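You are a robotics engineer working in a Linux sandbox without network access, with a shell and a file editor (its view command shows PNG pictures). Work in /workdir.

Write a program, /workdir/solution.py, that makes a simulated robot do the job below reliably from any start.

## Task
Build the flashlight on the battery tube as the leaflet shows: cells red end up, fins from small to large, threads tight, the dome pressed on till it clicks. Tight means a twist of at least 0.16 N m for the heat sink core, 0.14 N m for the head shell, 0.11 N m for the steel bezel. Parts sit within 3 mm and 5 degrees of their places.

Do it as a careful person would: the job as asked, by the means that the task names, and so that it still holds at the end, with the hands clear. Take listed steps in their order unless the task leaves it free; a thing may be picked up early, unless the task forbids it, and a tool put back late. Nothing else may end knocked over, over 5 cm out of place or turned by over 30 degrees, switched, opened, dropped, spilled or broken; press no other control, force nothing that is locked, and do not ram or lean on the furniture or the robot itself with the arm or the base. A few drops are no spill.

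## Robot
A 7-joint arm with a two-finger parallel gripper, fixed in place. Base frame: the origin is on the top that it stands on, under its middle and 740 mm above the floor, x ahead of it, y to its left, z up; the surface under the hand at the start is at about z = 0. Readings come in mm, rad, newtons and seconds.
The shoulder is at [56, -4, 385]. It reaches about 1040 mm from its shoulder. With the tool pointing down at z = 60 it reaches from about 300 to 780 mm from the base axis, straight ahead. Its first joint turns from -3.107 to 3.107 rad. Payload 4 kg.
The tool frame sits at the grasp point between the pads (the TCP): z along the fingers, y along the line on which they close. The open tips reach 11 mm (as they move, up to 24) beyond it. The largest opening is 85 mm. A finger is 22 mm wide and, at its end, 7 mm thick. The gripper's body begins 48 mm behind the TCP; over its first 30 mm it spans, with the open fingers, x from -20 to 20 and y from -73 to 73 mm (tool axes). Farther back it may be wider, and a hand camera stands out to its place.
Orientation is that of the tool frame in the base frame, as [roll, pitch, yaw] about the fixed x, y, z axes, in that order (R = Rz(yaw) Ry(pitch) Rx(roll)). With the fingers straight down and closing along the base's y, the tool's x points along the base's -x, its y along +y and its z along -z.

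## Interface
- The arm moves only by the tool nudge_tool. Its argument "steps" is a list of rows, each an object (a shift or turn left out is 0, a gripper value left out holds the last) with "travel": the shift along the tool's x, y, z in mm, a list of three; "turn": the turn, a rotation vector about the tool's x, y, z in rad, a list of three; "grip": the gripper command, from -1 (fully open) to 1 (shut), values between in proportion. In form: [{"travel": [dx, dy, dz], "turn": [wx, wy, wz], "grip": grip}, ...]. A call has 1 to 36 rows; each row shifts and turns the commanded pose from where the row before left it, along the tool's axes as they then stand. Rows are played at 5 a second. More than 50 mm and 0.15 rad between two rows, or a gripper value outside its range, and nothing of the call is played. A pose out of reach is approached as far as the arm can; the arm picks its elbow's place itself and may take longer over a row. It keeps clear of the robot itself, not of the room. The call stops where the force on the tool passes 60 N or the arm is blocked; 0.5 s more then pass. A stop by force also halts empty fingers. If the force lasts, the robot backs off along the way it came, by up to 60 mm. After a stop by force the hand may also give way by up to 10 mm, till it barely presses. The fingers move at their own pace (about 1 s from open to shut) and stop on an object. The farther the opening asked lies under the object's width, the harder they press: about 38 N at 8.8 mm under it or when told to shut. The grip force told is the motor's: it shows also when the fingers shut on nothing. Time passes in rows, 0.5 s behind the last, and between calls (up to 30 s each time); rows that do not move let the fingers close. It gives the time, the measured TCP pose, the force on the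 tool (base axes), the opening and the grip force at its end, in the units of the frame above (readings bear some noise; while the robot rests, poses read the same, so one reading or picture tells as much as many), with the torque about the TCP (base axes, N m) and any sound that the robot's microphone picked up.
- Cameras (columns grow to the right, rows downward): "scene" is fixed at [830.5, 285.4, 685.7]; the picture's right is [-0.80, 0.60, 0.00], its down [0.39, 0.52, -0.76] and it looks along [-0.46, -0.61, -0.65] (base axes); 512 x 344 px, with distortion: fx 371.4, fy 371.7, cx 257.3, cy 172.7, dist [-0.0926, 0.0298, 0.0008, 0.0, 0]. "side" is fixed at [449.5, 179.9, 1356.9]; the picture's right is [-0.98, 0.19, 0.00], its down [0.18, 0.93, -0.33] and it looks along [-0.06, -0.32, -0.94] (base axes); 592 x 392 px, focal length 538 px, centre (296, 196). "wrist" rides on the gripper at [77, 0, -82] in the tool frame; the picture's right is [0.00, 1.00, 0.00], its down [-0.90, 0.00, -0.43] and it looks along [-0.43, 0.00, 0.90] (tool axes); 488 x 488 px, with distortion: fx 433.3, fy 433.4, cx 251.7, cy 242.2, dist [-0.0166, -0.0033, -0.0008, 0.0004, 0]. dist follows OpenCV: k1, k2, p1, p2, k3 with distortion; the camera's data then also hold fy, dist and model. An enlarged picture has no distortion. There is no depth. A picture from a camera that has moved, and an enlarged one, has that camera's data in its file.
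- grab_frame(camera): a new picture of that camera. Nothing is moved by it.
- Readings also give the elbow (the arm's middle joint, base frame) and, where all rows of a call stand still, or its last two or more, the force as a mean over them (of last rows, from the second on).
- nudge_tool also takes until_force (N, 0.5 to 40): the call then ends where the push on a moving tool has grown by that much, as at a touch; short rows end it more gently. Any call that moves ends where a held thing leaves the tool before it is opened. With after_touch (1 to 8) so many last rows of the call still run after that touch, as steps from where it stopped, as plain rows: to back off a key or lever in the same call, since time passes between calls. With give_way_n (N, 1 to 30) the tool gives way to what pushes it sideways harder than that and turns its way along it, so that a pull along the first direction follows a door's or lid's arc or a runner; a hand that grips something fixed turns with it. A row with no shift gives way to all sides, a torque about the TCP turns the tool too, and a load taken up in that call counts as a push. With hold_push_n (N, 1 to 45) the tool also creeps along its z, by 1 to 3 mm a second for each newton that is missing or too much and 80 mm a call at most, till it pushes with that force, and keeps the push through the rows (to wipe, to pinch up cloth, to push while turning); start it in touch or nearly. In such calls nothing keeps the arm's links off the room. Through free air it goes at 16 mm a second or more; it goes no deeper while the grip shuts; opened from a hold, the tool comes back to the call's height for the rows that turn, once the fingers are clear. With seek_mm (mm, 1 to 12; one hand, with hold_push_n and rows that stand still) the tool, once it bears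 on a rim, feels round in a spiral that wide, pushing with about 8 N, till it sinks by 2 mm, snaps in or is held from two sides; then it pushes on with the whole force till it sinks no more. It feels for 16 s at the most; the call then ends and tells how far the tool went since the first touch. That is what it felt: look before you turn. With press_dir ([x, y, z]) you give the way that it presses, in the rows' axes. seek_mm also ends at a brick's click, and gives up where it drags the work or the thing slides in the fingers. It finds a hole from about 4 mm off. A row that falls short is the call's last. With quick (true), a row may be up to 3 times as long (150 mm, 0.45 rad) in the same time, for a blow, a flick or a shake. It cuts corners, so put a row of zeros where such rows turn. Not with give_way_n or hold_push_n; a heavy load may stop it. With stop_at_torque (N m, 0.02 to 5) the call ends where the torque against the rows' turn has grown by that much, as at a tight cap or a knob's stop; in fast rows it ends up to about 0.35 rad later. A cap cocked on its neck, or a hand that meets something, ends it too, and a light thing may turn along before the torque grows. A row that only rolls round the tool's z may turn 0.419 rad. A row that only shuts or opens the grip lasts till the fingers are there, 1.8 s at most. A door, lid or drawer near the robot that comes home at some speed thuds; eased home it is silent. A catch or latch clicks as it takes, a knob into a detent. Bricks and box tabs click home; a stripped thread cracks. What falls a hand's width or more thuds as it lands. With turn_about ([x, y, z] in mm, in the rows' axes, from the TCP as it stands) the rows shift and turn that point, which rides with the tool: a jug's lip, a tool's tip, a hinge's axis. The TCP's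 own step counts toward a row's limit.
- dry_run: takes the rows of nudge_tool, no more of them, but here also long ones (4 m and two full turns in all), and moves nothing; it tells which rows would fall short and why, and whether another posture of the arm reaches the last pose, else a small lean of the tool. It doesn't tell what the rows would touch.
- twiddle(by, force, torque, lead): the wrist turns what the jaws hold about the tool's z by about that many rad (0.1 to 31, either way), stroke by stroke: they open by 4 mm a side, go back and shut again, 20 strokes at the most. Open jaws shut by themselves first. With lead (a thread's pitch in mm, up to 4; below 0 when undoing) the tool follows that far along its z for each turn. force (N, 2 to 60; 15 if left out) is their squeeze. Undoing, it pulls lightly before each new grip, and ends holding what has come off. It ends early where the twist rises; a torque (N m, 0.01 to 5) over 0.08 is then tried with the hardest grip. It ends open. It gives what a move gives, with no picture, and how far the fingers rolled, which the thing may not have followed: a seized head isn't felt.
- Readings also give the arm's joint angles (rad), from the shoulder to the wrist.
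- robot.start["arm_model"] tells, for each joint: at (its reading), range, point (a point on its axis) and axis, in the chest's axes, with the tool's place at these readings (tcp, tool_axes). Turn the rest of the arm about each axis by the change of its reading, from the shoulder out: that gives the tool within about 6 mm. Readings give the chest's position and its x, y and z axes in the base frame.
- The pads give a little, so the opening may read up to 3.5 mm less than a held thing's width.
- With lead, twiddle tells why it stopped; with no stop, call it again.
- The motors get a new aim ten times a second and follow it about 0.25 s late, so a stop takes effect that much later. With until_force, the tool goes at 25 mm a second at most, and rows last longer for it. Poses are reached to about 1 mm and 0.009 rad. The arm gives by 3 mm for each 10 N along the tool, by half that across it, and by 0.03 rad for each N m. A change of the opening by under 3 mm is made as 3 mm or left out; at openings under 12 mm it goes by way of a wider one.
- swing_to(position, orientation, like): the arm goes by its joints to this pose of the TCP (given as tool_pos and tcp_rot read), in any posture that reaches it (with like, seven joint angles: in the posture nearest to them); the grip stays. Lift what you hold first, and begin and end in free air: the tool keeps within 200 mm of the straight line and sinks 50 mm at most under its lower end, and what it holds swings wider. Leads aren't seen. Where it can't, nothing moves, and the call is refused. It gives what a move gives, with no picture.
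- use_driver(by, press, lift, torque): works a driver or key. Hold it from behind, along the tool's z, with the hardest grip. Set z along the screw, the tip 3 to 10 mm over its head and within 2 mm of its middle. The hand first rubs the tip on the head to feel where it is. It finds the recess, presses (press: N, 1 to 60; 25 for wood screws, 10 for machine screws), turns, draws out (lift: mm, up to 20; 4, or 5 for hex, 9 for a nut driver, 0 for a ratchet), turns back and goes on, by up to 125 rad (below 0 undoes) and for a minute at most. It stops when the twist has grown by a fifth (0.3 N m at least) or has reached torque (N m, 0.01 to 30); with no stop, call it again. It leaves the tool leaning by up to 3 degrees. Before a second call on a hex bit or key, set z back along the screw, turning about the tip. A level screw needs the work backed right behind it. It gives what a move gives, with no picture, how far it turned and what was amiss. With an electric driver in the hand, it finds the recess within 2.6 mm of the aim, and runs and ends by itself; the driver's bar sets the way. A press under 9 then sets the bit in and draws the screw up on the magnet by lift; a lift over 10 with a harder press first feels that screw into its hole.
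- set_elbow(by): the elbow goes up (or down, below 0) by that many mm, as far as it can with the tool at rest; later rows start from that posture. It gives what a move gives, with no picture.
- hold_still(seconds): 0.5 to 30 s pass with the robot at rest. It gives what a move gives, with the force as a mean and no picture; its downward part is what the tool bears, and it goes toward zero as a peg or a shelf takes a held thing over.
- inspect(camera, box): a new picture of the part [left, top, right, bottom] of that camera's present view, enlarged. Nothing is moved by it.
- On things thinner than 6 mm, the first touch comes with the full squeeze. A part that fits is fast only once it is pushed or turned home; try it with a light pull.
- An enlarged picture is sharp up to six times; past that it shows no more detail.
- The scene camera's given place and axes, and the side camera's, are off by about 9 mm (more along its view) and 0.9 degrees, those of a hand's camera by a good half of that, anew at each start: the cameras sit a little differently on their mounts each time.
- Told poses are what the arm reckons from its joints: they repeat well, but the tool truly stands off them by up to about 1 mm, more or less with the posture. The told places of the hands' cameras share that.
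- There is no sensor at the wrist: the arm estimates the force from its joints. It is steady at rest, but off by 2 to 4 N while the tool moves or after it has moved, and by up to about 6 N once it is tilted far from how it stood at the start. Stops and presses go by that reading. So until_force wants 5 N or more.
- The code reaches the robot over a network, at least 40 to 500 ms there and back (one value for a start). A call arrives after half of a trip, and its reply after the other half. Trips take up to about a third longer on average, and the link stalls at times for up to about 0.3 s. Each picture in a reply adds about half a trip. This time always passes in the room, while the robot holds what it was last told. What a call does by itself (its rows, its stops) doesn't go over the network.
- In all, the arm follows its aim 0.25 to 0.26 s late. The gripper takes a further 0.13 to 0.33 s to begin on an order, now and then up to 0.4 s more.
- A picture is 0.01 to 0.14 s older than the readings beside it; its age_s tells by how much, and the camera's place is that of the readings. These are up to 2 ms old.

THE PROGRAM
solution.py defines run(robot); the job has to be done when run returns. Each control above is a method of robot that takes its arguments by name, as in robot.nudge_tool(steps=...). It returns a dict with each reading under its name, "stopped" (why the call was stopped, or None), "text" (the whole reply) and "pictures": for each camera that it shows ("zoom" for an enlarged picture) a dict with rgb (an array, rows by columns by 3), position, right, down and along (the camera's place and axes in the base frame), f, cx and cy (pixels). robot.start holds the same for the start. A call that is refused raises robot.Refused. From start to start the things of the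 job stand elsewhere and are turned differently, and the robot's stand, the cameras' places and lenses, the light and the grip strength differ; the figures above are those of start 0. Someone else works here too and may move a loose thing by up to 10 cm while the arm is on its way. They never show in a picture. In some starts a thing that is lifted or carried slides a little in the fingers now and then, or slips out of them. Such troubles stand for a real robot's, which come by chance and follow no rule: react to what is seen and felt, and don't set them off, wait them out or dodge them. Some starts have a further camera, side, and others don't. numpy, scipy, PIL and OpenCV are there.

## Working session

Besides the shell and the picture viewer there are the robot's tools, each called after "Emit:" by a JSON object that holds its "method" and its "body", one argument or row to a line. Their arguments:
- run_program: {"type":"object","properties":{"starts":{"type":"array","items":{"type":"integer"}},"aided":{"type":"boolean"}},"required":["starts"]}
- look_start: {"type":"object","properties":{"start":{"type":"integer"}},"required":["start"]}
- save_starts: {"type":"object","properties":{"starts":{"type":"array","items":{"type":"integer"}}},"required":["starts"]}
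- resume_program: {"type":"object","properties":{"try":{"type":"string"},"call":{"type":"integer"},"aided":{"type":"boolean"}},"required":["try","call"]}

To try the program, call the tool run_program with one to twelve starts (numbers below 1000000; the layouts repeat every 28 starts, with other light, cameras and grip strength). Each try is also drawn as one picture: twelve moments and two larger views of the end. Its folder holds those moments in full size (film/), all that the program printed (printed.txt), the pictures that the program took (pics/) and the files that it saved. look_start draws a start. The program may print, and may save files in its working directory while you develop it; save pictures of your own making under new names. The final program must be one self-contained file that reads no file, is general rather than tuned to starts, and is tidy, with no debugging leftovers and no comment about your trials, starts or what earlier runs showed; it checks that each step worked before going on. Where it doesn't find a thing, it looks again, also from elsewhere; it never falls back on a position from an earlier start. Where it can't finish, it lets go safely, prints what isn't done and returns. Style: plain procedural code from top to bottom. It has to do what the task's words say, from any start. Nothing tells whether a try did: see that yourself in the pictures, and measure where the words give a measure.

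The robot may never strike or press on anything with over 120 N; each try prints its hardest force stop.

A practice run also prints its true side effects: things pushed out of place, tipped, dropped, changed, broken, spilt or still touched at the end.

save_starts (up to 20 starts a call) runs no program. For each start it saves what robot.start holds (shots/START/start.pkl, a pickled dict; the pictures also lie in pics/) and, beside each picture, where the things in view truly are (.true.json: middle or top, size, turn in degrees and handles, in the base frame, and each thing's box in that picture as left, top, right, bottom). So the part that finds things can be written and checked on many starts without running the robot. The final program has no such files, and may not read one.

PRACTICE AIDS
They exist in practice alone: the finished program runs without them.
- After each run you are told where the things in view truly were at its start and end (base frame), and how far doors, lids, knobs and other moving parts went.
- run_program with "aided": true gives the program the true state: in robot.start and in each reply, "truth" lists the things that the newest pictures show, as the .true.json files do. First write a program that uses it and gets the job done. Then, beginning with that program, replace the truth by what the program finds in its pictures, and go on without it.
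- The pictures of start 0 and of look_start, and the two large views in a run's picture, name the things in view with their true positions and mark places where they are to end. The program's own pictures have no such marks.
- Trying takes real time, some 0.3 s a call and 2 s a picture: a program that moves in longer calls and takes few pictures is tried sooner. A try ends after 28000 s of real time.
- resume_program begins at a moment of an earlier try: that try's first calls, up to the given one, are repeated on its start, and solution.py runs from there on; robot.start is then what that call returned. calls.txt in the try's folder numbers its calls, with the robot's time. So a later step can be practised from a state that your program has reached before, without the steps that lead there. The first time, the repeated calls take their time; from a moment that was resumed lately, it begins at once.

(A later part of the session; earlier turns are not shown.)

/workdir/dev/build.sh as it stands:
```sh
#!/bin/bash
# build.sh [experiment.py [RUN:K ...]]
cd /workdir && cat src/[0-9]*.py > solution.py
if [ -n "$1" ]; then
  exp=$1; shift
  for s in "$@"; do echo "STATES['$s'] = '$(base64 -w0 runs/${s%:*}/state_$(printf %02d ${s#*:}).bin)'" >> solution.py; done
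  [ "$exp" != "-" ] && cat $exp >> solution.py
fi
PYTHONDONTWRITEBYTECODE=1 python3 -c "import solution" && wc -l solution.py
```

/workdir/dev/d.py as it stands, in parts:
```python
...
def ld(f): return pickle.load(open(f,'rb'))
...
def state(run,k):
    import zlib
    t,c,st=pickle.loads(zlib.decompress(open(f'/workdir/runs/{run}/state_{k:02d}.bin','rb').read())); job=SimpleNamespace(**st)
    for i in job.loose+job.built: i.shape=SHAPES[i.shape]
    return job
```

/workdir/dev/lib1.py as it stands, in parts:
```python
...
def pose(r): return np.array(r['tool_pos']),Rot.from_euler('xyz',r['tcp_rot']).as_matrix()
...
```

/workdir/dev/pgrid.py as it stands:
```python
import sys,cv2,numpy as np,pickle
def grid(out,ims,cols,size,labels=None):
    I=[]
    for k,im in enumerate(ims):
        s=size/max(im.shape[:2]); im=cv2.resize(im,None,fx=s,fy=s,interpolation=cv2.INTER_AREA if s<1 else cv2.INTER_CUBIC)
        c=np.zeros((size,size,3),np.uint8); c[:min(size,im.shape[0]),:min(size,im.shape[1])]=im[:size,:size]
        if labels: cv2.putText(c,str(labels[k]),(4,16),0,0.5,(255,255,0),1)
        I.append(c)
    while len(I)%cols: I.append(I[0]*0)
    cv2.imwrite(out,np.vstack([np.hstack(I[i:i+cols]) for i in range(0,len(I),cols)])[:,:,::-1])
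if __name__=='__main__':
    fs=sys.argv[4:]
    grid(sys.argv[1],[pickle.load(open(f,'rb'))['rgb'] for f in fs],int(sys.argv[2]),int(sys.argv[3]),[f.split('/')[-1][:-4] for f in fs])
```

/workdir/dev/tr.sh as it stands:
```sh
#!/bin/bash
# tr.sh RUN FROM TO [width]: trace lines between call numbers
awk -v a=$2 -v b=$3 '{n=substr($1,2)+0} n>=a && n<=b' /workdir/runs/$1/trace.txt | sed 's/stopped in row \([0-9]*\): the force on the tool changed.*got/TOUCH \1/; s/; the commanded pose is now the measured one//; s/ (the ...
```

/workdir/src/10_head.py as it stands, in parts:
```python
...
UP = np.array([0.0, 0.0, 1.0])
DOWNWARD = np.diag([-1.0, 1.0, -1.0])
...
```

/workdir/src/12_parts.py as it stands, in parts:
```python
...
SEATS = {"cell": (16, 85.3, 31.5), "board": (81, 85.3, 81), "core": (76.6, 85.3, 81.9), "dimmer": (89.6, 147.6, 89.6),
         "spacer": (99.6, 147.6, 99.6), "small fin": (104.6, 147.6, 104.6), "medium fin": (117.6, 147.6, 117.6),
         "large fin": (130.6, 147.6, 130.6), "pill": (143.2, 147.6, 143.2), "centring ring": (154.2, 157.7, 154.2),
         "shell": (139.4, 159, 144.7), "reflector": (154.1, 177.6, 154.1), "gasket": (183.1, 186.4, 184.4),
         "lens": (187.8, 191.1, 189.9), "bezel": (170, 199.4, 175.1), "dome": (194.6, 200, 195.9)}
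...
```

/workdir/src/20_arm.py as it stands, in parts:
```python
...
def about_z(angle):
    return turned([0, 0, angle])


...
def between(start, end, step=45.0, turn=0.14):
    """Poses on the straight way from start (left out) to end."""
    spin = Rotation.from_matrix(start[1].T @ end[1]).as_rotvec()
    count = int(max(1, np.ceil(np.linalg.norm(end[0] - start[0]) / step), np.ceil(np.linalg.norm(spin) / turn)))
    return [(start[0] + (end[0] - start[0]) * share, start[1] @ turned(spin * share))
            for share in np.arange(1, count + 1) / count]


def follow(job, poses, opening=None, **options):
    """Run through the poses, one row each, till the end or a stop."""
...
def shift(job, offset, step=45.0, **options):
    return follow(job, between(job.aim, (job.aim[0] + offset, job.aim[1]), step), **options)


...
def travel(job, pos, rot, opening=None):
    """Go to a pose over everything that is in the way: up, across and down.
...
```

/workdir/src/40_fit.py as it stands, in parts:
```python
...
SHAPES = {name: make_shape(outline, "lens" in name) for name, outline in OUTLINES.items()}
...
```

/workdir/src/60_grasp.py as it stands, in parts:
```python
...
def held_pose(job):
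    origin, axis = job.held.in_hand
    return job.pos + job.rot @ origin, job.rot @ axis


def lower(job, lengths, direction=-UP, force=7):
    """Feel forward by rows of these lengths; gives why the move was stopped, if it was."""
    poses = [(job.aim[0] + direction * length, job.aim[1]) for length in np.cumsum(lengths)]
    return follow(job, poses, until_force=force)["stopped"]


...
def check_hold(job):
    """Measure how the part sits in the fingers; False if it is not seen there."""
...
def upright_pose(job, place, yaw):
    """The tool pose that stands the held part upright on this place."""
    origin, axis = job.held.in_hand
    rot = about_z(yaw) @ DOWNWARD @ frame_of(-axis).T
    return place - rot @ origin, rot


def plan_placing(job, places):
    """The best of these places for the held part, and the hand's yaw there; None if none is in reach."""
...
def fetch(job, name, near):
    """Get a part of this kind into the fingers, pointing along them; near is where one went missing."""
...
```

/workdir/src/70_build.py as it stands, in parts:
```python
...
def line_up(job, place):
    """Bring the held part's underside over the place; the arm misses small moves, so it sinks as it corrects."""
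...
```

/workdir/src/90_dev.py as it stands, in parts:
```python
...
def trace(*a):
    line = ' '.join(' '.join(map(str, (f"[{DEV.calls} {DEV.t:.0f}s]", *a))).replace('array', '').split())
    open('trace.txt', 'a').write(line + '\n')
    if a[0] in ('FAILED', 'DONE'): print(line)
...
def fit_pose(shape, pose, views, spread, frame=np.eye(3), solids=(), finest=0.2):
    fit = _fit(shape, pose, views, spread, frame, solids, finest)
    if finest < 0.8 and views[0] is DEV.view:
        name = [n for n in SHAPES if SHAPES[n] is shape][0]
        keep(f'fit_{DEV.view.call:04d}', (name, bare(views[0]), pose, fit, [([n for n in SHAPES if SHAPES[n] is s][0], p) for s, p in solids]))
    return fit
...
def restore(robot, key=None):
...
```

```bash
cd /workdir; grep -h "lowered spacer" -B2 runs/036*/trace.txt | grep -v "^--" | sed 's/\[[0-9]* [0-9]*s\]//; s/lined up spacer//; s/in hand spacer//; s/lowered spacer//' | paste - - - | awk '{$NF=""; print}' | cut -c1-170 | sed 's/\[ /[/g; s/ \]/]/g'; dev/tr.sh 036_start12 305 350; dev/py dev/fits.py -s250 036_start12 321-352 + 036_start19 277-290 + 036_start11 439
```

```text
[-0.26 0.1 -0.27] [0.01 -0.01 -1.] 0.79 0.73 [0.15 0.36 10.07] [-0. 0. 1.] True [-0.25 -0.04 41.77] 
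[-0.17 0.11 0.01] [0.01 0. -1.] 0.78 0.72 [0.9 -0.05 5.38] [0. 0. 1.] True [0.6 -0.15 32.38] 
[-0.03 0.1 -0.08] [0.01 0. -1.] 0.8 0.72 [0.4 0.17 9.28] [0. 0. 1.] True [-0.1 0.17 32.38] 
[-0.64 0.03 -0.66] [0.2 0.01 -0.98] 0.82 0.73 [-0.27 -0.14 10.09] [0. -0. 1.] True [0.1 -0.32 33.08] 
[-0.19 0.1 0.09] [0.01 -0. -1.] 0.79 0.73 [0.75 0.12 5.51] [-0. -0. 1.] True [0.89 -0.3 27.71] 
[-0.32 0.11 0.17] [0.01 0. -1.] 0.8 0.74 [0.25 -0.28 8.82] [0. 0. 1.] True [-0.34 0.24 0.32] 
[0.38 -0.09 0.22] [0.01 0. -1.] 0.78 0.77 [-0.27 1.22 6.09] [-0. -0. 1.] True [-0.1 0.2 1.29] 
[-0.1 -0.11 -0.32] [0.02 0.01 -1.] 0.76 0.76 [0. -0.23 10.02] [0. -0. 1.] True [0.4 0.07 2.82] 
[-0.04 -0.08 0.03] [0.01 -0. -1.] 0.78 0.73 [0.27 0.16 9.37] [0.01 -0. 1.] True [0.84 0.73 16.17] 
[0.2 0.24 -0.03] [0.01 -0. -1.] 0.75 0.66 [-0.12 -0.35 8.93] [0. 0. 1.] True [-0.12 -0.15 2.13] 
[0.14 0.2 0.27] [0.13 0. -0.99] 0.77 0.71 [-0.26 0.19 8.95] [0. -0. 1.] True [0.14 -0.01 1.75] 
[0.08 0.25 -0.06] [0.01 0. -1.] 0.74 0.68 [0.17 0.18 9.66] [-0. -0. 1.] True [-0.13 0.18 16.46] 
[0.17 0.27 -0.13] [0.01 0. -1.] 0.68 0.71 [0.01 0.26 9.23] [0. 0. 1.] True [0.41 -0.24 45.33] 
[0.02 0.27 -0.52] [0.01 -0.01 -1.] 0.68 0.74 [-0.21 -0.35 9.51] [0. 0. 1.] True [0.09 0.18 2.51] 
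[-0.08 0.25 -0.03] [0. 0. -1.] 0.69 0.72 [0.16 0.5 5.93] [-0. -0. 1.] True [-0.17 -0.17 1.93] 
[0.15 0.25 0.09] [0. 0. -1.] 0.69 0.7 [-0.21 -0.32 9.91] [0. -0. 1.] False [-0.34 -0.59 0.31] 
[0.22 0.11 0.09] [0.13 -0. -0.99] 0.8 0.87 [-0.24 -0.08 5.75] [-0. -0. 1.] True [0.23 0.25 40.55] 
[0.02 0.01 -0.64] [0.26 0.01 -0.97] 0.81 0.76 [0.09 0.22 9.06] [-0. -0. 1.] True [-0.32 0.26 0.66] 
[-0.05 0.17 -0.04] [0.01 -0.01 -1.] 0.82 0.87 [-0.15 -0.08 7.54] [0. 0. 1.] True [0.05 0.32 2.64] 
[0.06 0.1 0.12] [0.01 0. -1.] 0.82 0.84 [-0.28 -0.05 10.48] [0. -0. 1.] True [0.02 0.25 0.98] 
[-0.42 0.07 0.36] [0.01 0. -1.] 0.79 0.72 [0.35 -0.29 5.94] [0.01 -0. 1.] True [1.27 0.01 2.04] 
[-0.33 0.06 0.09] [0.01 0. -1.] 0.78 0.7 [-0.05 -0.43 9.8] [0. 0. 1.] True [0.53 -0.62 0.9] 
[-0.3 0.06 0.4] [0.01 0. -1.] 0.8 0.71 [0.86 -0.02 6.2] [0. 0. 1.] True [0.56 -0.62 18.] 
[-0.19 0.14 -0.25] [0.13 0. -0.99] 0.83 0.68 [0.19 -0.24 9.63] [-0. -0.01 1.] True [0.29 -0.14 45.53] 
[-0.15 0.14 -0.2] [0.01 0. -1.] 0.77 0.65 [-0.33 -0.28 5.6] [-0. -0. 1.] True [-0.03 -0.68 41.7] 
[-0.27 0.16 -0.04] [0.01 -0. -1.] 0.77 0.65 [-0.2 0.17 10.04] [0. 0. 1.] True [-0.1 0.07 1.94] 
[0.11 0.17 -0.12] [0.01 -0. -1.] 0.77 0.61 [-0.15 1. 5.72] [-0. -0. 1.] False [0.03 0.04 0.22] 
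[-0.16 -0.12 0.11] [0.01 0. -1.] 0.79 0.75 [-0.2 0.1 6.28] [0. 0. 1.] True [0.12 -0.31 44.58] 
[-0.08 -0.19 -0.22] [0.01 0.01 -1.] 0.8 0.72 [0.39 1.03 6.22] [-0. -0.01 1.] True [0.2 -0.25 2.62] 
[-0.75 -0.27 0.73] [0.25 0.02 -0.97] 0.8 0.71 [0.15 0.09 9.48] [-0. 0. 1.] True [0.55 -0.11 0.38] 
[-0.08 -0.01 -0.01] [0.01 0. -1.] 0.79 0.73 [0.37 -0.02 9.21] [0. 0. 1.] True [0.08 0.2 43.71] 
[0.25 -0.03 -0.37] [0.01 0. -1.] 0.78 0.73 [-0.77 -0.29 5.47] [0.01 -0. 1.] True [-0.08 0.01 2.87] 
[-0.18 -0.02 0.08] [0.01 0. -1.] 0.79 0.71 [-0.26 0.19 10.42] [0. -0. 1.] True [0.04 0.09 1.32] 
[308 567s] measure spacer 0.87 0.87 0.7
[308 567s] grasp spacer ([250.44, 333.29, 14. ], [0., 0., 1.]) [ 0.01 3.14 0. 62. ] None
[312 574s] closed 43.6 44 [-0.34 -0.09 0.07]
[316 580s] in hand spacer [-0.04 -0.08 0.03] [ 0.01 -0. -1. ] 0.78 0.73
[317 581s] lined up spacer [0.27 0.16 9.37] [ 0.01 -0. 1. ]
[318 585s] lowered spacer True [ 0.84 0.73 16.17] 16.173182445524418
[321 588s] seat spacer [-1. -0.15 5.96] [ 0.03 -0.02 1. ] 0.59 0.59
[321 588s] not seated spacer True
[325 593s] measure spacer 0.72 0.63 3.3
[325 593s] grasp spacer ([548.09, 276.45, 130.44], [ 0.06, -0.03, 1. ]) [43.3 3.14 0. 62. ] None
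[329 600s] closed 39.3 44 [0.36 0.75 0.67]
[330 602s] missed None [0.16 0.25 0.37]
[333 604s] measure spacer 0.74 0.66 1.3
[333 604s] grasp spacer ([547.56, 275.27, 130.28], [ 0.09, -0.02, 1. ]) [43.32 3.4 0. 62. ] None
[337 611s] closed 39.3 44 [-0.08 0.03 0.28]
[338 612s] missed None [-0.18 0.03 0.18]
[342 617s] measure spacer 0.67 0.74 5.5
[342 617s] grasp spacer ([542.44, 272.97, 130.64], [ 0.13, -0.04, 0.99]) [43.36 3.67 0. 62. ] None
[346 624s] closed 39.9 44 [-0.18 0.63 0.15]
[347 625s] ! nudge_tool stopped in row 3: the held thing left the tool [] [-1.2, 1.5, -8.9]
```

View /workdir/dev/a.png

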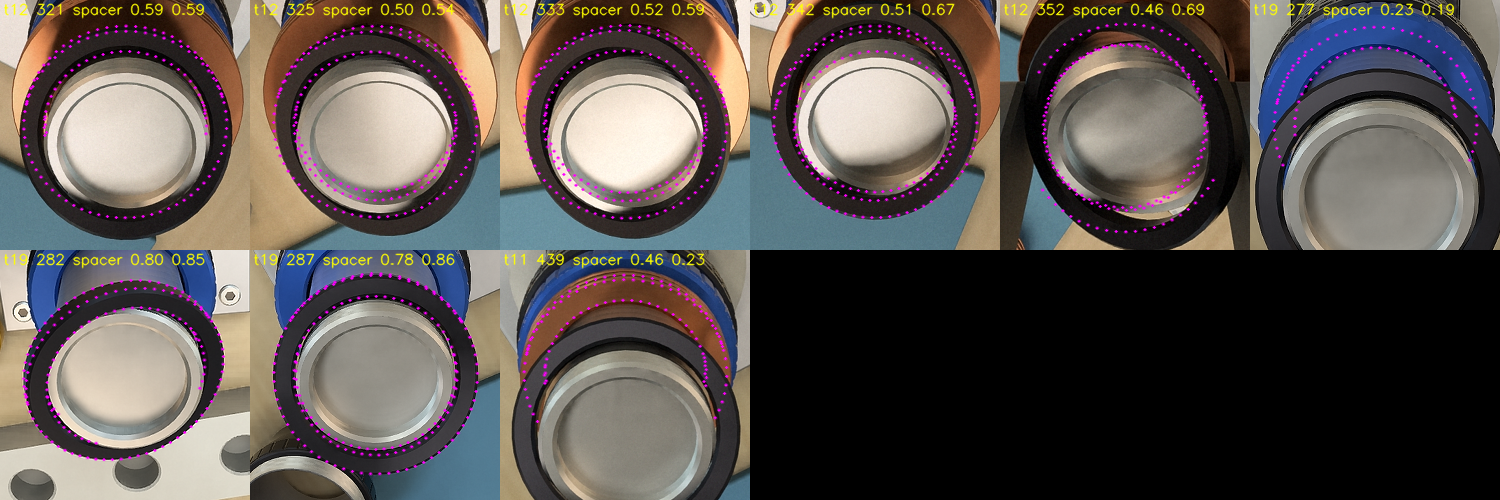

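```bash
cd /workdir; cat > dev/v.py <<'E'
from d import *
import re
for r in sorted(glob.glob('/workdir/runs/036*')):
    L=open(r+'/trace.txt').read().split('\n'); job=state(r.split('/')[-1],0); out=[]
    for i,l in enumerate(L):
        if 'lowered spacer' in l:
            c=[int(x.split()[0][1:]) for x in L[i-5:i] if 'in hand' in x][-1]
            name,v,prior,fit,sol=ld(f'{r}/fit_{c:04d}.pkl'); v.maps={}
            f=fit_pose(SHAPES['core'],(job.tube+76.6*UP,UP),[v],[1,1,0.01,0,0,0],solids=[(SHAPES[name],fit.pose)]+[(SHAPES[n],(job.tube+SEATS[n][0]*UP,UP)) for n in ('dimmer','small fin')])
            d=v.tool[1].T@(f.pose[0]-job.tube-76.6*UP); h=float(l.split()[-1])
            out.append(f'({d[0]:.1f},{d[1]:.1f},{f.edges:.2f}) {"CATCH" if h>5 else "ok"}')
    print(r[-7:],job.tube[:2].round(2),job.mount_error[:3].round(1),' '.join(out))
E
dev/py dev/v.py
```

```text
start11 [ 401.11 -173.38] [ 0.   1.8 -8.4] (-0.4,0.4,0.67) CATCH (-0.5,0.1,0.66) CATCH (-0.7,0.5,0.67) CATCH (-0.8,0.1,0.70) CATCH (-0.3,0.3,0.68) CATCH (-0.1,0.2,0.64) ok
start12 [549.87 273.53] [  2.5   0.9 -11.5] (0.1,-0.2,0.66) ok (0.0,-0.1,0.66) ok (0.1,-0.2,0.64) CATCH
start13 [ 399.61 -172.2 ] [-2.9 -0.1 -6. ] (-0.2,0.4,0.66) ok (-0.1,0.5,0.66) ok (-0.2,0.5,0.61) CATCH
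start15 [ 350.33 -273.  ] [-1.  -1.7  8.4] (-0.1,0.2,0.64) CATCH (-0.3,0.3,0.65) ok (-0.1,0.2,0.64) ok (-0.1,0.3,0.61) ok
start16 [ 400.45 -272.94] [ 3.2 -2.   7.4] 
start19 [272.59 349.63] [-2.7  1.3  9.4] (0.0,0.1,0.71) CATCH (0.1,0.3,0.69) ok (0.2,0.3,0.69) ok (-0.0,0.3,0.65) ok
_start3 [ 400.08 -172.47] [-3.7 -0.8  2.3] (-0.0,0.1,0.68) ok (0.2,0.1,0.66) ok (0.1,0.2,0.62) CATCH
_start6 [ 350.33 -272.97] [-5.1 -0.7 -3.2] (-0.0,0.1,0.66) CATCH (-0.5,0.3,0.67) CATCH (-0.2,0.5,0.65) ok (-0.2,0.5,0.60) ok
_start7 [ 350.53 -223.08] [-3.  -2.7  2. ] (-0.1,-0.2,0.67) CATCH (-0.2,-0.0,0.69) ok (0.1,-0.2,0.65) ok
_start9 [ 399.98 -172.49] [-1.8 -3.8 -7.1] (-0.1,0.0,0.70) CATCH (0.0,-0.0,0.69) ok (0.0,-0.0,0.66) ok
```

```bash
cd /workdir; grep "checkpoint [67]" runs/036_start6/trace.txt; grep -n "checkpoint 6" runs/036_start3/trace.txt; sed -n '226,230p' runs/036_start6/calls.txt | cut -c1-100; wc -l runs/036_start6/calls.txt runs/036_start6/log.txt; cat > exp/ring.py <<'E'
def run(robot):
    job = restore(robot)
    seat = job.tube + 99.6 * UP; over = job.tube + 147.6 * UP
    for dx, dy in [(-0.6, 0), (-1.2, 0), (-0.3, 0), (-1.8, 0), (-0.6, 0.6), (-0.6, -0.6), (-0.9, 0), (0, 0), (-0.6, 0), (0.5, 0), (-0.6, 1.1), (-0.6, -1.1), (0, 0), (1, 0)]:
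        fetch(job, 'spacer', None)
        yaw = plan_placing(job, [(0, over + 10 * UP)])[1]
        travel(job, *upright_pose(job, over + 22 * UP, yaw)); check_hold(job)
        before = job.held.in_hand[1][0]
        follow(job, between(job.aim, upright_pose(job, over + 10 * UP, yaw), 10, 0.06))
        frame = about_z(yaw) @ DOWNWARD
        line_up(job, over + frame @ [dx, dy, 0])
        out = []
        for z in (148.5, 144, 134):
            stopped = lower(job, [1] * max(int(round(held_pose(job)[0][2] - z)), 1), force=5)
            out.append(np.r_[(frame.T @ (held_pose(job)[0] - over))[:2], held_pose(job)[0][2]].round(1).tolist())
            if stopped: break
        shift(job, (170 - held_pose(job)[0][2]) * UP, 5); check_hold(job)
        trace('RESULT', dx, dy, bool(stopped), out, round(before, 2), round(job.held.in_hand[1][0], 2))
E
dev/build.sh exp/ring.py 036_start6:6
```

```text
[225 437s] ---- checkpoint 6 spacer cpu 26
[282 539s] ---- checkpoint 7 small fin cpu 27
69:[255 487s] ---- checkpoint 6 spacer cpu 29
226 438.5 s nudge_tool
227 441.0 s nudge_tool
228 441.9 s swing_to
229 442.0 s inspect
230 443.1 s nudge_tool
   580 runs/036_start6/calls.txt
   579 runs/036_start6/log.txt
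  1159 total
1651 solution.py
```

Emit:
{"method": "resume_program", "body": {
  "try": "036_start6",
  "call": 225
}}

```text
start 6: the program ran to its end; ended at 668 s after 200 calls; force stops 0; side effects: th spacer1 is still touched; picture: runs/037_start6/film.png
truly, at the start (base frame, mm): yellow cell middle [397.0, -437.0, 38.0], turned 171.0 degrees; yellow cell middle [349.0, -429.0, 38.0], turned -149.0 degrees; yellow cell middle [297.0, -369.0, 33.0], turned -111.0 degrees; driver board middle [373.0, -129.0, 7.0], turned 153.0 degrees; dimmer ring middle [474.0, -259.0, 11.0], turned -174.0 degrees; spacer ring middle [661.0, -248.0, 17.0], turned -179.0 degrees; small copper fin middle [577.0, -331.0, 18.0], turned -179.0 degrees; spacer ring middle [661.0, -330.0, 17.0], turned -179.0 degrees; medium copper fin middle [578.0, -413.0, 18.0], turned -179.0 degrees; spacer ring middle [662.0, -412.0, 17.0], turned -179.0 degrees; large copper fin middle [577.0, -249.0, 18.0], turned -179.0 degrees; led pill middle [152.0, -404.0, 13.0], turned -64.0 degrees; centring ring middle [219.0, -333.0, 17.0], turned -180.0 degrees; reflector middle [215.0, -134.0, 16.0], turned 145.0 degrees; glow gasket middle [135.0, -333.0, 15.0], turned -180.0 degrees; domed lens middle [135.0, -251.0, 19.0], turned -180.0 degrees
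truly, at the end (base frame, mm): yellow cell middle [356.0, -262.0, 49.0], turned 170.0 degrees; yellow cell middle [339.0, -273.0, 49.0], turned -146.0 degrees; yellow cell middle [356.0, -283.0, 49.0], turned -100.0 degrees; driver board middle [350.0, -273.0, 88.0], turned 129.0 degrees; dimmer ring middle [350.0, -273.0, 95.0], turned 169.0 degrees; spacer ring middle [661.0, -248.0, 17.0], turned -179.0 degrees; small copper fin middle [577.0, -331.0, 18.0], turned -179.0 degrees; spacer ring middle [351.0, -274.0, 172.0], turned 162.0 degrees; medium copper fin middle [578.0, -413.0, 18.0], turned -179.0 degrees; spacer ring middle [459.0, -121.0, 3.0], turned -162.0 degrees; large copper fin middle [577.0, -249.0, 18.0], turned -179.0 degrees; led pill middle [152.0, -404.0, 13.0], turned -64.0 degrees; centring ring middle [219.0, -333.0, 17.0], turned -180.0 degrees; reflector middle [215.0, -134.0, 16.0], turned 145.0 degrees; glow gasket middle [135.0, -333.0, 15.0], turned -180.0 degrees; domed lens middle [135.0, -251.0, 19.0], turned -180.0 degrees
```

```bash
cd /workdir && grep RESULT runs/037_start6/trace.txt; cat exp/ring.py; wc -l src/*.py
```

```text
[21 465s] RESULT -0.6 0 True [[0.2, -0.2, 149.2], [0.1, -0.0, 145.2]] 0.13 0.13
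[33 479s] RESULT -1.2 0 False [[-0.8, -0.1, 148.3], [-1.0, -0.2, 144.3], [-0.6, -0.3, 134.0]] 0.13 0.13
[47 492s] RESULT -0.3 0 True [[0.2, -0.4, 147.8], [0.3, -0.3, 145.1], [0.1, -0.2, 141.8]] 0.13 0.21
[59 506s] RESULT -1.8 0 False [[-1.4, -0.0, 148.9], [-1.7, -0.0, 145.0], [-1.3, 0.2, 133.1]] 0.21 0.19
[69 518s] RESULT -0.6 0.6 True [[-0.3, 0.5, 147.8], [-0.1, 0.5, 143.8], [-0.0, 0.1, 141.9]] 0.19 0.2
[82 533s] RESULT -0.6 -0.6 False [[-0.6, -0.3, 147.9], [-0.5, -0.5, 144.1], [-0.6, -0.4, 133.9]] 0.2 0.21
[95 548s] RESULT -0.9 0 False [[-0.4, -0.2, 148.3], [-0.9, -0.4, 144.4], [-0.5, -0.1, 134.2]] 0.21 0.21
[106 560s] RESULT 0 0 True [[-0.1, -0.4, 148.8], [-0.2, -0.4, 143.6], [-0.0, -0.1, 142.0]] 0.21 0.24
[118 574s] RESULT -0.6 0 False [[-0.7, -0.1, 149.2], [-0.4, -0.0, 144.0], [-0.0, -0.2, 133.5]] 0.24 0.25
[131 586s] RESULT 0.5 0 True [[0.5, 0.5, 148.9], [1.0, 0.2, 144.8]] 0.25 0.28
[162 629s] RESULT -0.6 1.1 True [[-0.6, 1.2, 148.1], [0.1, 1.2, 144.1], [-0.2, 0.4, 142.4]] 0.01 0.02
[175 643s] RESULT -0.6 -1.1 True [[-0.6, -1.4, 149.4], [-0.7, -0.9, 145.0], [-0.6, -0.2, 142.2]] 0.02 0.02
[186 654s] RESULT 0 0 True [[0.7, -0.1, 147.9], [0.1, -0.0, 144.4], [0.5, 0.4, 142.0]] 0.02 0.08
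[198 668s] RESULT 1 0 True [[0.6, -0.1, 149.2], [1.1, 0.1, 145.3], [0.2, 0.3, 141.0]] 0.09 0.18
def run(robot):
    job = restore(robot)
    seat = job.tube + 99.6 * UP; over = job.tube + 147.6 * UP
    for dx, dy in [(-0.6, 0), (-1.2, 0), (-0.3, 0), (-1.8, 0), (-0.6, 0.6), (-0.6, -0.6), (-0.9, 0), (0, 0), (-0.6, 0), (0.5, 0), (-0.6, 1.1), (-0.6, -1.1), (0, 0), (1, 0)]:
        fetch(job, 'spacer', None)
        yaw = plan_placing(job, [(0, over + 10 * UP)])[1]
        travel(job, *upright_pose(job, over + 22 * UP, yaw)); check_hold(job)
        before = job.held.in_hand[1][0]
        follow(job, between(job.aim, upright_pose(job, over + 10 * UP, yaw), 10, 0.06))
        frame = about_z(yaw) @ DOWNWARD
        line_up(job, over + frame @ [dx, dy, 0])
        out = []
        for z in (148.5, 144, 134):
            stopped = lower(job, [1] * max(int(round(held_pose(job)[0][2] - z)), 1), force=5)
            out.append(np.r_[(frame.T @ (held_pose(job)[0] - over))[:2], held_pose(job)[0][2]].round(1).tolist())
            if stopped: break
        shift(job, (170 - held_pose(job)[0][2]) * UP, 5); check_hold(job)
        trace('RESULT', dx, dy, bool(stopped), out, round(before, 2), round(job.held.in_hand[1][0], 2))
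   36 src/10_head.py
   75 src/12_parts.py
  196 src/20_arm.py
  111 src/30_camera.py
  220 src/40_fit.py
  100 src/45_room.py
  155 src/50_bench.py
  150 src/52_find.py
  332 src/60_grasp.py
  122 src/70_build.py
   56 src/80_run.py
   79 src/90_dev.py
 1632 total
```

```bash
cd /workdir && cat src/10_head.py src/12_parts.py src/20_arm.py
```

```text
"""Build the finned flashlight on its battery tube.

The wrist camera is first calibrated on the screws of the tube's base plate, then the bench is
surveyed. Every part is a solid of revolution, so one outline per part serves to find it, to measure
it in the fingers and to check its seat. Units are mm, rad and N; a part's pose is the middle of its
underside and its axis, a tool pose is the TCP and a rotation matrix.
"""
from types import SimpleNamespace

import cv2
import numpy as np
from scipy.optimize import least_squares
from scipy.spatial.transform import Rotation

UP = np.array([0.0, 0.0, 1.0])
DOWNWARD = np.diag([-1.0, 1.0, -1.0])

# The arm and its hand.
SHOULDER = np.array([60.0, 0.0, 384.7])
UPPER_ARM, FOREARM, HAND = 420.8, 314.3, 309.5
JOINT_LOW = np.array([-3.05, -2.19, -3.05, 0.04, -3.05, -2.04, -3.05])
JOINT_HIGH = np.array([3.05, 2.19, 3.05, 2.53, 3.05, 2.04, 3.05])
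CAMERA_PLACE = np.array([77.0, 0.0, -82.0])
CAMERA_AXES = Rotation.from_euler("zy", [90, -25.5], degrees=True).as_matrix()
WIDE_OPEN = 85.0
TIP_REACH = ([0, 10, 21, 32.5, 42.3, 53.2, 64.4, 74.5, 85], [23.8, 24.2, 24.1, 23.3, 22.2, 20.5, 17.8, 15, 11])

# The tube on its base plate; heights are over the bench.
SCREWS = np.array([[43, 39, 10], [-43, 39, 10], [-43, -39, 10], [43, -39, 10.0]])
POCKET_RADIUS, POCKET_FLOOR, TUBE_TOP = 11.5, 16.0, 85.3
MAT_TOP, LEAFLET_SLOPE = 6.0, 2.5
TUBE_ON_BENCH, BACK_WALL, SIDE_WALL = np.array([-18.0, 59.0, 0.0]), -348.0, -620.0

# The robot's own base plate, which overhangs the bench, and the post on it.
PEDESTAL = np.array([[x, y, 100.0] for x in (-82, 121) for y in (-136, 210)])
PEDESTAL_GAP, POST = 62.0, np.array([-45.0, 175.0, 0.0])

# Colours as log(red / green), log(blue / green) and log(brightness / the bench's): low and high limits.
PAINTS = {
    "wood": ((0.03, -0.37, -1.1), (0.17, -0.12, 0.6)),
    "mat": ((-0.5, 0.04, -1.6), (-0.2, 0.22, 0.3)),
    "yellow": ((-0.05, -2.5, -1.3), (0.45, -0.38, 0.9)),
    "red": ((0.34, -0.55, -1.5), (2.0, 0.2, 0.6)),
    "copper": ((0.19, -0.7, -1.3), (0.8, -0.14, 0.9)),
    "green": ((-1.8, -1.5, -1.6), (-0.13, -0.12, 0.6)),
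    "blue": ((-1.4, 0.28, -1.8), (-0.2, 1.4, 0.4)),
    "white": ((-0.13, -0.13, -0.25), (0.07, 0.08, 1.0)),
    "grey": ((-0.22, -0.12, -1.0), (0.07, 0.11, 0.4)),
    "metal": ((-0.2, -0.15, -1.0), (0.12, 0.15, 1.2)),
    "black": ((-0.26, -0.15, -4.0), (0.15, 0.3, -0.5)),
}

# Outlines as (radius, height, paint of the face that follows), from the underside outward, up and back.
# A paint that ends in "~" marks a corner that shows no edge.
OUTLINES = {
    "tube": [(0, 10, "~"), (25.3, 10, "black~"), (25.3, 76.2, ""), (23.8, 76.6, "metal"), (23.7, 84, ""), (23, 85, ""),
             (21.9, 85, ""), (21.7, 16, "~"), (0, 16, "")],
    "cell": [(0, 0, ""), (9.2, 0.2, "yellow"), (9.2, 53.1, "red"), (9.2, 58.8, "yellow"), (9.2, 64.3, "yellow"),
             (7.6, 65, "red"), (3.4, 65, ""), (0, 65, "")],
    "board": [(0, 0, ""), (20.6, 0, ""), (20.6, 2, "~"), (20.3, 2.2, "yellow"), (18, 2.2, "green"), (9.6, 2.2, "~"),
              (9.6, 12.5, "black"), (3, 12.5, "~"), (2.7, 14, "yellow"), (0, 14, "")],
    "core": [(0, 9.2, ""), (24.1, 9.2, "black"), (24, 0, "black"), (27, 0.2, "black"), (27, 12.4, "black~"), (26.5, 13, "black"),
             (17, 13, "metal"), (17, 64, ""), (16.3, 64.3, "metal~"), (16.3, 70.9, ""), (14.3, 71, ""), (13.4, 70, "~"), (13.4, 66.7, ""),
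             (0, 66.7, "")],
    "dimmer": [(17.6, 0.5, "blue"), (25.7, 0, "blue"), (25.8, 9, "blue"), (24.8, 10, "blue"), (18.4, 10, "blue"), (17.6, 9, "blue")],
    "spacer": [(17.7, 0, "black"), (22, 0.6, "black"), (22, 4.3, "black"), (21.4, 5, "black~"), (18.2, 5, "~"), (17.6, 4.3, "black")],
    "small fin": [(17.5, 0.9, "copper~"), (23.4, 0, ""), (23.4, 7.8, "copper"), (18.4, 8, ""), (17.5, 7.1, "")],
    "medium fin": [(17.5, 0.9, "copper~"), (26.1, 0, ""), (26.1, 7.8, "copper"), (18.4, 8, ""), (17.5, 7.1, "")],
    "large fin": [(17.5, 0.9, "copper~"), (28.9, 0, ""), (28.9, 7.8, "copper"), (18.4, 8, ""), (17.5, 7.1, "")],
    "pill": [(0, 0, "yellow"), (13, 0.7, "yellow"), (13, 9.3, ""), (11.5, 11, "white"), (2.4, 11, "~"), (1.6, 14, "yellow~"),
             (0, 14.5, "")],
    "centring ring": [(4, 0, "white~"), (8, 0.6, "grey"), (8, 4.1, ""), (7.2, 5, "white"), (4.8, 5, ""), (3.9, 4.1, "")],
    "shell": [(17.3, 0.7, "black"), (23.6, 0.5, "black"), (23.6, 8, "black~"), (28.7, 22, "black~"), (28.6, 30, "black"),
              (26.6, 30, "metal"), (26.6, 37.2, ""), (25.5, 38.2, ""), (24.6, 38, "black"), (24.6, 24, "black~"), (17.3, 9, "black~")],
    "reflector": [(8.7, 0.6, ""), (12, 0.3, ""), (23.9, 20.2, ""), (23.8, 32.3, ""), (22.6, 32.3, ""), (8.7, 5.3, "")],
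    "gasket": [(21.4, 3.3, "green~"), (24.4, 3, "green~"), (24.4, 0, "green~"), (26.2, 0, "green"), (26.2, 7.8, "green"),
               (24.4, 7.5, "green"), (24.6, 4.5, "green"), (21.4, 4.7, "")],
    "lens": [(0, 0, ""), (23.3, 0.5, ""), (23.6, 6, ""), (0, 11, "")],
    "lens on stand": [(0, -7.5, ""), (17.8, -7.5, ""), (17.8, -0.1, "grey"), (0, -0.1, ""), (0, 0, ""), (23.3, 0.5, ""),
                      (23.6, 6, "mat"), (20, 6, "~"), (0, 11, "")],
    "bezel": [(27, 0.3, "metal"), (29.6, 0.3, ""), (29.6, 27.9, ""), (27.6, 30, "metal"), (22.2, 30, ""), (21.4, 29.1, ""),
              (21.4, 24.3, ""), (27, 24.3, "~")],
    "dome": [(0, 0, "white"), (21.5, 0.5, "grey"), (21.5, 5.5, "~"), (24, 5.5, "grey"), (23.9, 22.3, "white~"), (22.5, 26, "white~"),
             (19.8, 28.7, "white~"), (15, 30.3, "white~"), (0, 33, "")],
}

# The parts in the leaflet's order.
ORDER = ["cell", "cell", "cell", "board", "core", "dimmer", "spacer", "small fin", "spacer", "medium fin", "spacer",
         "large fin", "pill", "centring ring", "shell", "reflector", "gasket", "lens", "bezel", "dome"]
STANDS = {"spacer": 14, "small fin": 14, "medium fin": 14, "large fin": 14, "centring ring": 14, "gasket": 11, "lens": 14}
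SEARCH_ORDER = [("board", "dimmer", "gasket", "small fin", "medium fin", "large fin", "spacer"),
                ("cell", "pill", "core", "shell", "reflector", "bezel", "dome", "lens"), ("centring ring",)]

# Per part: its width between the pads, the fingertips' height over its underside, and how far under its width they shut.
GRIPS = {"cell": (18.4, 57, 9), "board": (19.2, 5.5, 9), "core": (34, 40, 9), "dimmer": (51.6, 2, 9), "spacer": (44, 0.7, 9),
         "small fin": (46.8, 1.5, 9), "medium fin": (52.2, 1.5, 9), "large fin": (57.8, 1.5, 9), "pill": (26, 4.5, 9),
         "centring ring": (16, 0.8, 4), "shell": (57.4, 15, 9), "reflector": (47.8, 24, 5), "gasket": (7.7, 1.8, 7.7),
         "gasket on stand": (52.4, -3.8, 1.7), "lens": (47.2, 1.2, 9), "bezel": (59.2, 8, 9), "dome": (48, 10, 5)}
HOVER = 60.0

# How far the fingers may slant against a part as it is fitted, and the rings that slide down the core.
SLANTS = dict.fromkeys(ORDER, 0.27) | {"core": 0.1, "shell": 0.1, "bezel": 0.1, "centring ring": 0.15, "gasket": 0.15, "lens": 0.15}
SLIDERS = ("dimmer", "spacer", "small fin", "medium fin", "large fin")

# Heights of each part's underside: seated, where it first meets the work, and where the hand can lower it no further.
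SEATS = {"cell": (16, 85.3, 31.5), "board": (81, 85.3, 81), "core": (76.6, 85.3, 81.9), "dimmer": (89.6, 147.6, 89.6),
         "spacer": (99.6, 147.6, 99.6), "small fin": (104.6, 147.6, 104.6), "medium fin": (117.6, 147.6, 117.6),
         "large fin": (130.6, 147.6, 130.6), "pill": (143.2, 147.6, 143.2), "centring ring": (154.2, 157.7, 154.2),
         "shell": (139.4, 159, 144.7), "reflector": (154.1, 177.6, 154.1), "gasket": (183.1, 186.4, 184.4),
         "lens": (187.8, 191.1, 189.9), "bezel": (170, 199.4, 175.1), "dome": (194.6, 200, 195.9)}
THREADS = {"core": 0.16, "shell": 0.14, "bezel": 0.11}


# ---------------------------------------------------------------- geometry

def unit(vector):
    return np.asarray(vector, float) / np.linalg.norm(vector)


def turned(rotation_vector):
    return Rotation.from_rotvec(rotation_vector).as_matrix()


def about_y(angle):
    return turned([0, angle, 0])


def about_z(angle):
    return turned([0, 0, angle])


def angle_between(a, b):
    return float(np.arccos(np.clip(np.dot(a, b), -1, 1)))


def frame_of(axis):
    """The rotation that takes the vertical to this axis by the shortest way."""
    hinge = np.cross(UP, axis)
    if np.linalg.norm(hinge) < 1e-9:
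        return np.eye(3) if axis[2] > 0 else DOWNWARD
    return turned(unit(hinge) * angle_between(UP, axis))


def tip_reach(opening):
    return float(np.interp(opening, *TIP_REACH))


def joints_for(pos, rot, margin=0.05):
    """Joint angles for a tool pose with the elbow straight up, or None if it is out of reach."""
    wrist = pos - HAND * rot[:, 2] - SHOULDER
    cosine = (wrist @ wrist - UPPER_ARM ** 2 - FOREARM ** 2) / (2 * UPPER_ARM * FOREARM)
    if cosine > 0.975:
        return None
    q1, q4 = np.arctan2(wrist[1], wrist[0]), np.arccos(max(cosine, -1))
    q2 = np.arctan2(np.hypot(*wrist[:2]), wrist[2]) - np.arctan2(FOREARM * np.sin(q4), UPPER_ARM + FOREARM * np.cos(q4))
    rest = (about_z(q1) @ about_y(q2 + q4)).T @ rot @ np.diag([-1, -1, 1])
    side = 1 if rest[0, 2] >= 0 else -1
    q5 = -np.arctan2(side * rest[1, 2], side * rest[0, 2])
    q6 = side * np.arccos(np.clip(rest[2, 2], -1, 1))
    q7 = -np.arctan2(side * rest[2, 1], -side * rest[2, 0])
    joints = np.array([q1, q2, 0, q4, q5, q6, q7])
    return joints if np.all(joints > JOINT_LOW + margin) and np.all(joints < JOINT_HIGH - margin) else None


def pose_for(joints):
    upper = about_z(joints[0]) @ about_y(joints[1])
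    fore = upper @ about_z(-joints[2]) @ about_y(joints[3])
    rot = fore @ about_z(-joints[4]) @ about_y(joints[5]) @ about_z(-joints[6]) @ np.diag([-1, -1, 1])
    return SHOULDER + UPPER_ARM * upper[:, 2] + FOREARM * fore[:, 2] + HAND * rot[:, 2], rot


# ---------------------------------------------------------------- moving the arm

def heed(job, reply):
    """Take over the readings of a reply."""
    job.pos = np.array(reply["tool_pos"])
    job.rot = Rotation.from_euler("xyz", reply["tcp_rot"]).as_matrix()
    job.joints = np.array(reply["joint angles"])
    job.opening = reply["gripper_width"]
    job.heard += " ".join(line for line in reply["text"].splitlines() if line.startswith("heard"))
    return reply


def lose_aim(job):
    """After a stop the commanded pose is known only roughly, from where the tool stands."""
    job.aim, job.aim_known = (job.pos, job.rot), False


def grip_value(opening):
    return float(np.clip(1 - 2 * opening / WIDE_OPEN, -1, 1))


def between(start, end, step=45.0, turn=0.14):
    """Poses on the straight way from start (left out) to end."""
    spin = Rotation.from_matrix(start[1].T @ end[1]).as_rotvec()
    count = int(max(1, np.ceil(np.linalg.norm(end[0] - start[0]) / step), np.ceil(np.linalg.norm(spin) / turn)))
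    return [(start[0] + (end[0] - start[0]) * share, start[1] @ turned(spin * share))
            for share in np.arange(1, count + 1) / count]


def follow(job, poses, opening=None, **options):
    """Run through the poses, one row each, till the end or a stop."""
    for first in range(0, len(poses), 36):
        rows = []
        for pos, rot in poses[first:first + 36]:
            rows.append({"travel": (job.aim[1].T @ (pos - job.aim[0])).round(4).tolist(),
                         "turn": Rotation.from_matrix(job.aim[1].T @ rot).as_rotvec().round(6).tolist()})
            job.aim = (pos, rot)
        if opening is not None:
            rows[0]["grip"] = grip_value(opening)
        reply = heed(job, job.robot.nudge_tool(steps=rows, **options))
        if reply["stopped"] or np.linalg.norm(job.pos - job.aim[0]) > 15:
            lose_aim(job)
            break
    return reply


def shift(job, offset, step=45.0, **options):
    return follow(job, between(job.aim, (job.aim[0] + offset, job.aim[1]), step), **options)


def set_jaws(job, opening):
    return heed(job, job.robot.nudge_tool(steps=[{"grip": grip_value(opening)}]))


def reset_posture(job, slack):
    """Bring the elbow up with the tool in place, which also makes the commanded pose known again."""
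    pos, rot = job.aim
    joints = joints_for(pos, rot, 0)
    drift = 0 if joints is None else np.abs(joints - job.joints).max()
    if joints is None or drift < slack and (job.aim_known or slack > 0.3):
        return
    rise = max(60 * drift - headroom(job, joint_way(job.joints, joints)), 0)
    trace("posture", job.aim_known, job.joints - joints, round(rise)) if drift > 0.7 or rise else None
    if rise and (drift < 0.5 or joints_for(pos + rise * UP, rot, 0) is None or shift(job, rise * UP)["stopped"]):
        return
    try:
        reply = job.robot.swing_to(position=job.aim[0].tolist(), like=joints_for(*job.aim, 0).tolist(),
                                   orientation=Rotation.from_matrix(rot).as_euler("xyz").tolist())
        job.aim_known = True
        if heed(job, reply)["stopped"]:
            lose_aim(job)
    except job.robot.Refused:
        heed(job, job.robot.set_elbow(by=300))
    sink(job, rise)


def joint_way(start, goal):
    count = int(np.abs(goal - start).max() / 0.03) + 2
    return [pose_for(start + (goal - start) * share) for share in np.linspace(0, 1, count)]


def plan_way(job, pos, rot):
    """The way over everything to a pose: the room under it, the rise before it, the fall after it, and its poses."""
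    ends = [{lift: joints_for(p + lift * UP, r, 0) for lift in range(0, 331, 30)} for p, r in (job.aim, (pos, rot))]
    ends[0] = {lift: joints for lift, joints in ends[0].items() if joints is not None} or {0: job.joints}
    best = (-np.inf, 0, 0, [(pos, rot)])
    for rise, fall in sorted(((a, b) for a in ends[0] for b in ends[1] if ends[1][b] is not None), key=sum):
        way = joint_way(ends[0][rise], ends[1][fall])
        room = headroom(job, way[::2], best[0])
        if room > best[0]:
            best = (room, rise, fall, way)
        if room > 25:
            break
    return best


def as_rows(start, way):
    """Poses along a finely sampled way, one for each row."""
    poses = [start]
    for pose, following in zip(way, way[1:] + [None]):
        if following is None or len(between(poses[-1], following)) > 1:
            poses += between(poses[-1], pose)
    return poses[1:]


def sink(job, depth):
    """Go straight down, feeling the way wherever there is little room."""
    close = np.clip(15 - headroom(job, [(job.aim[0] - depth * UP, job.aim[1])]), 0, depth)
    if depth > close and shift(job, (close - depth) * UP)["stopped"]:
        return
    if close:
        shift(job, -close * UP, 10, until_force=10)


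def travel(job, pos, rot, opening=None):
    """Go to a pose over everything that is in the way: up, across and down.

    The arm lets its elbow sink as the hand turns, so the way is taken in short legs.
    """
    if joints_for(pos, rot, 0) is None:
        return False
    if opening is not None and abs(opening - job.opening) > 3:
        set_jaws(job, opening)
    room, rise, fall, way = plan_way(job, pos, rot)
    if rise and shift(job, rise * UP)["stopped"]:
        return False
    reset_posture(job, 0.7)
    poses, care = as_rows(job.aim, way), {"until_force": 15} if room < 0 else {}
    for leg in np.array_split(np.arange(len(poses)), 1 + len(poses) // 11):
        if follow(job, [poses[index] for index in leg], **care)["stopped"] or np.linalg.norm(job.pos - poses[leg[-1]][0]) > 15:
            trace("fell short", round(room), job.pos, poses[leg[-1]][0], job.joints, joints_for(*poses[leg[-1]], 0))
            return False
        reset_posture(job, 0.4 if leg[-1] < len(poses) - 1 else 0.15)
    sink(job, fall)
    trace("tight way", round(room), job.pos - pos) if room < 0 or np.linalg.norm(job.pos - pos) > 4 else None
    return np.linalg.norm(job.pos - pos) < 8
```

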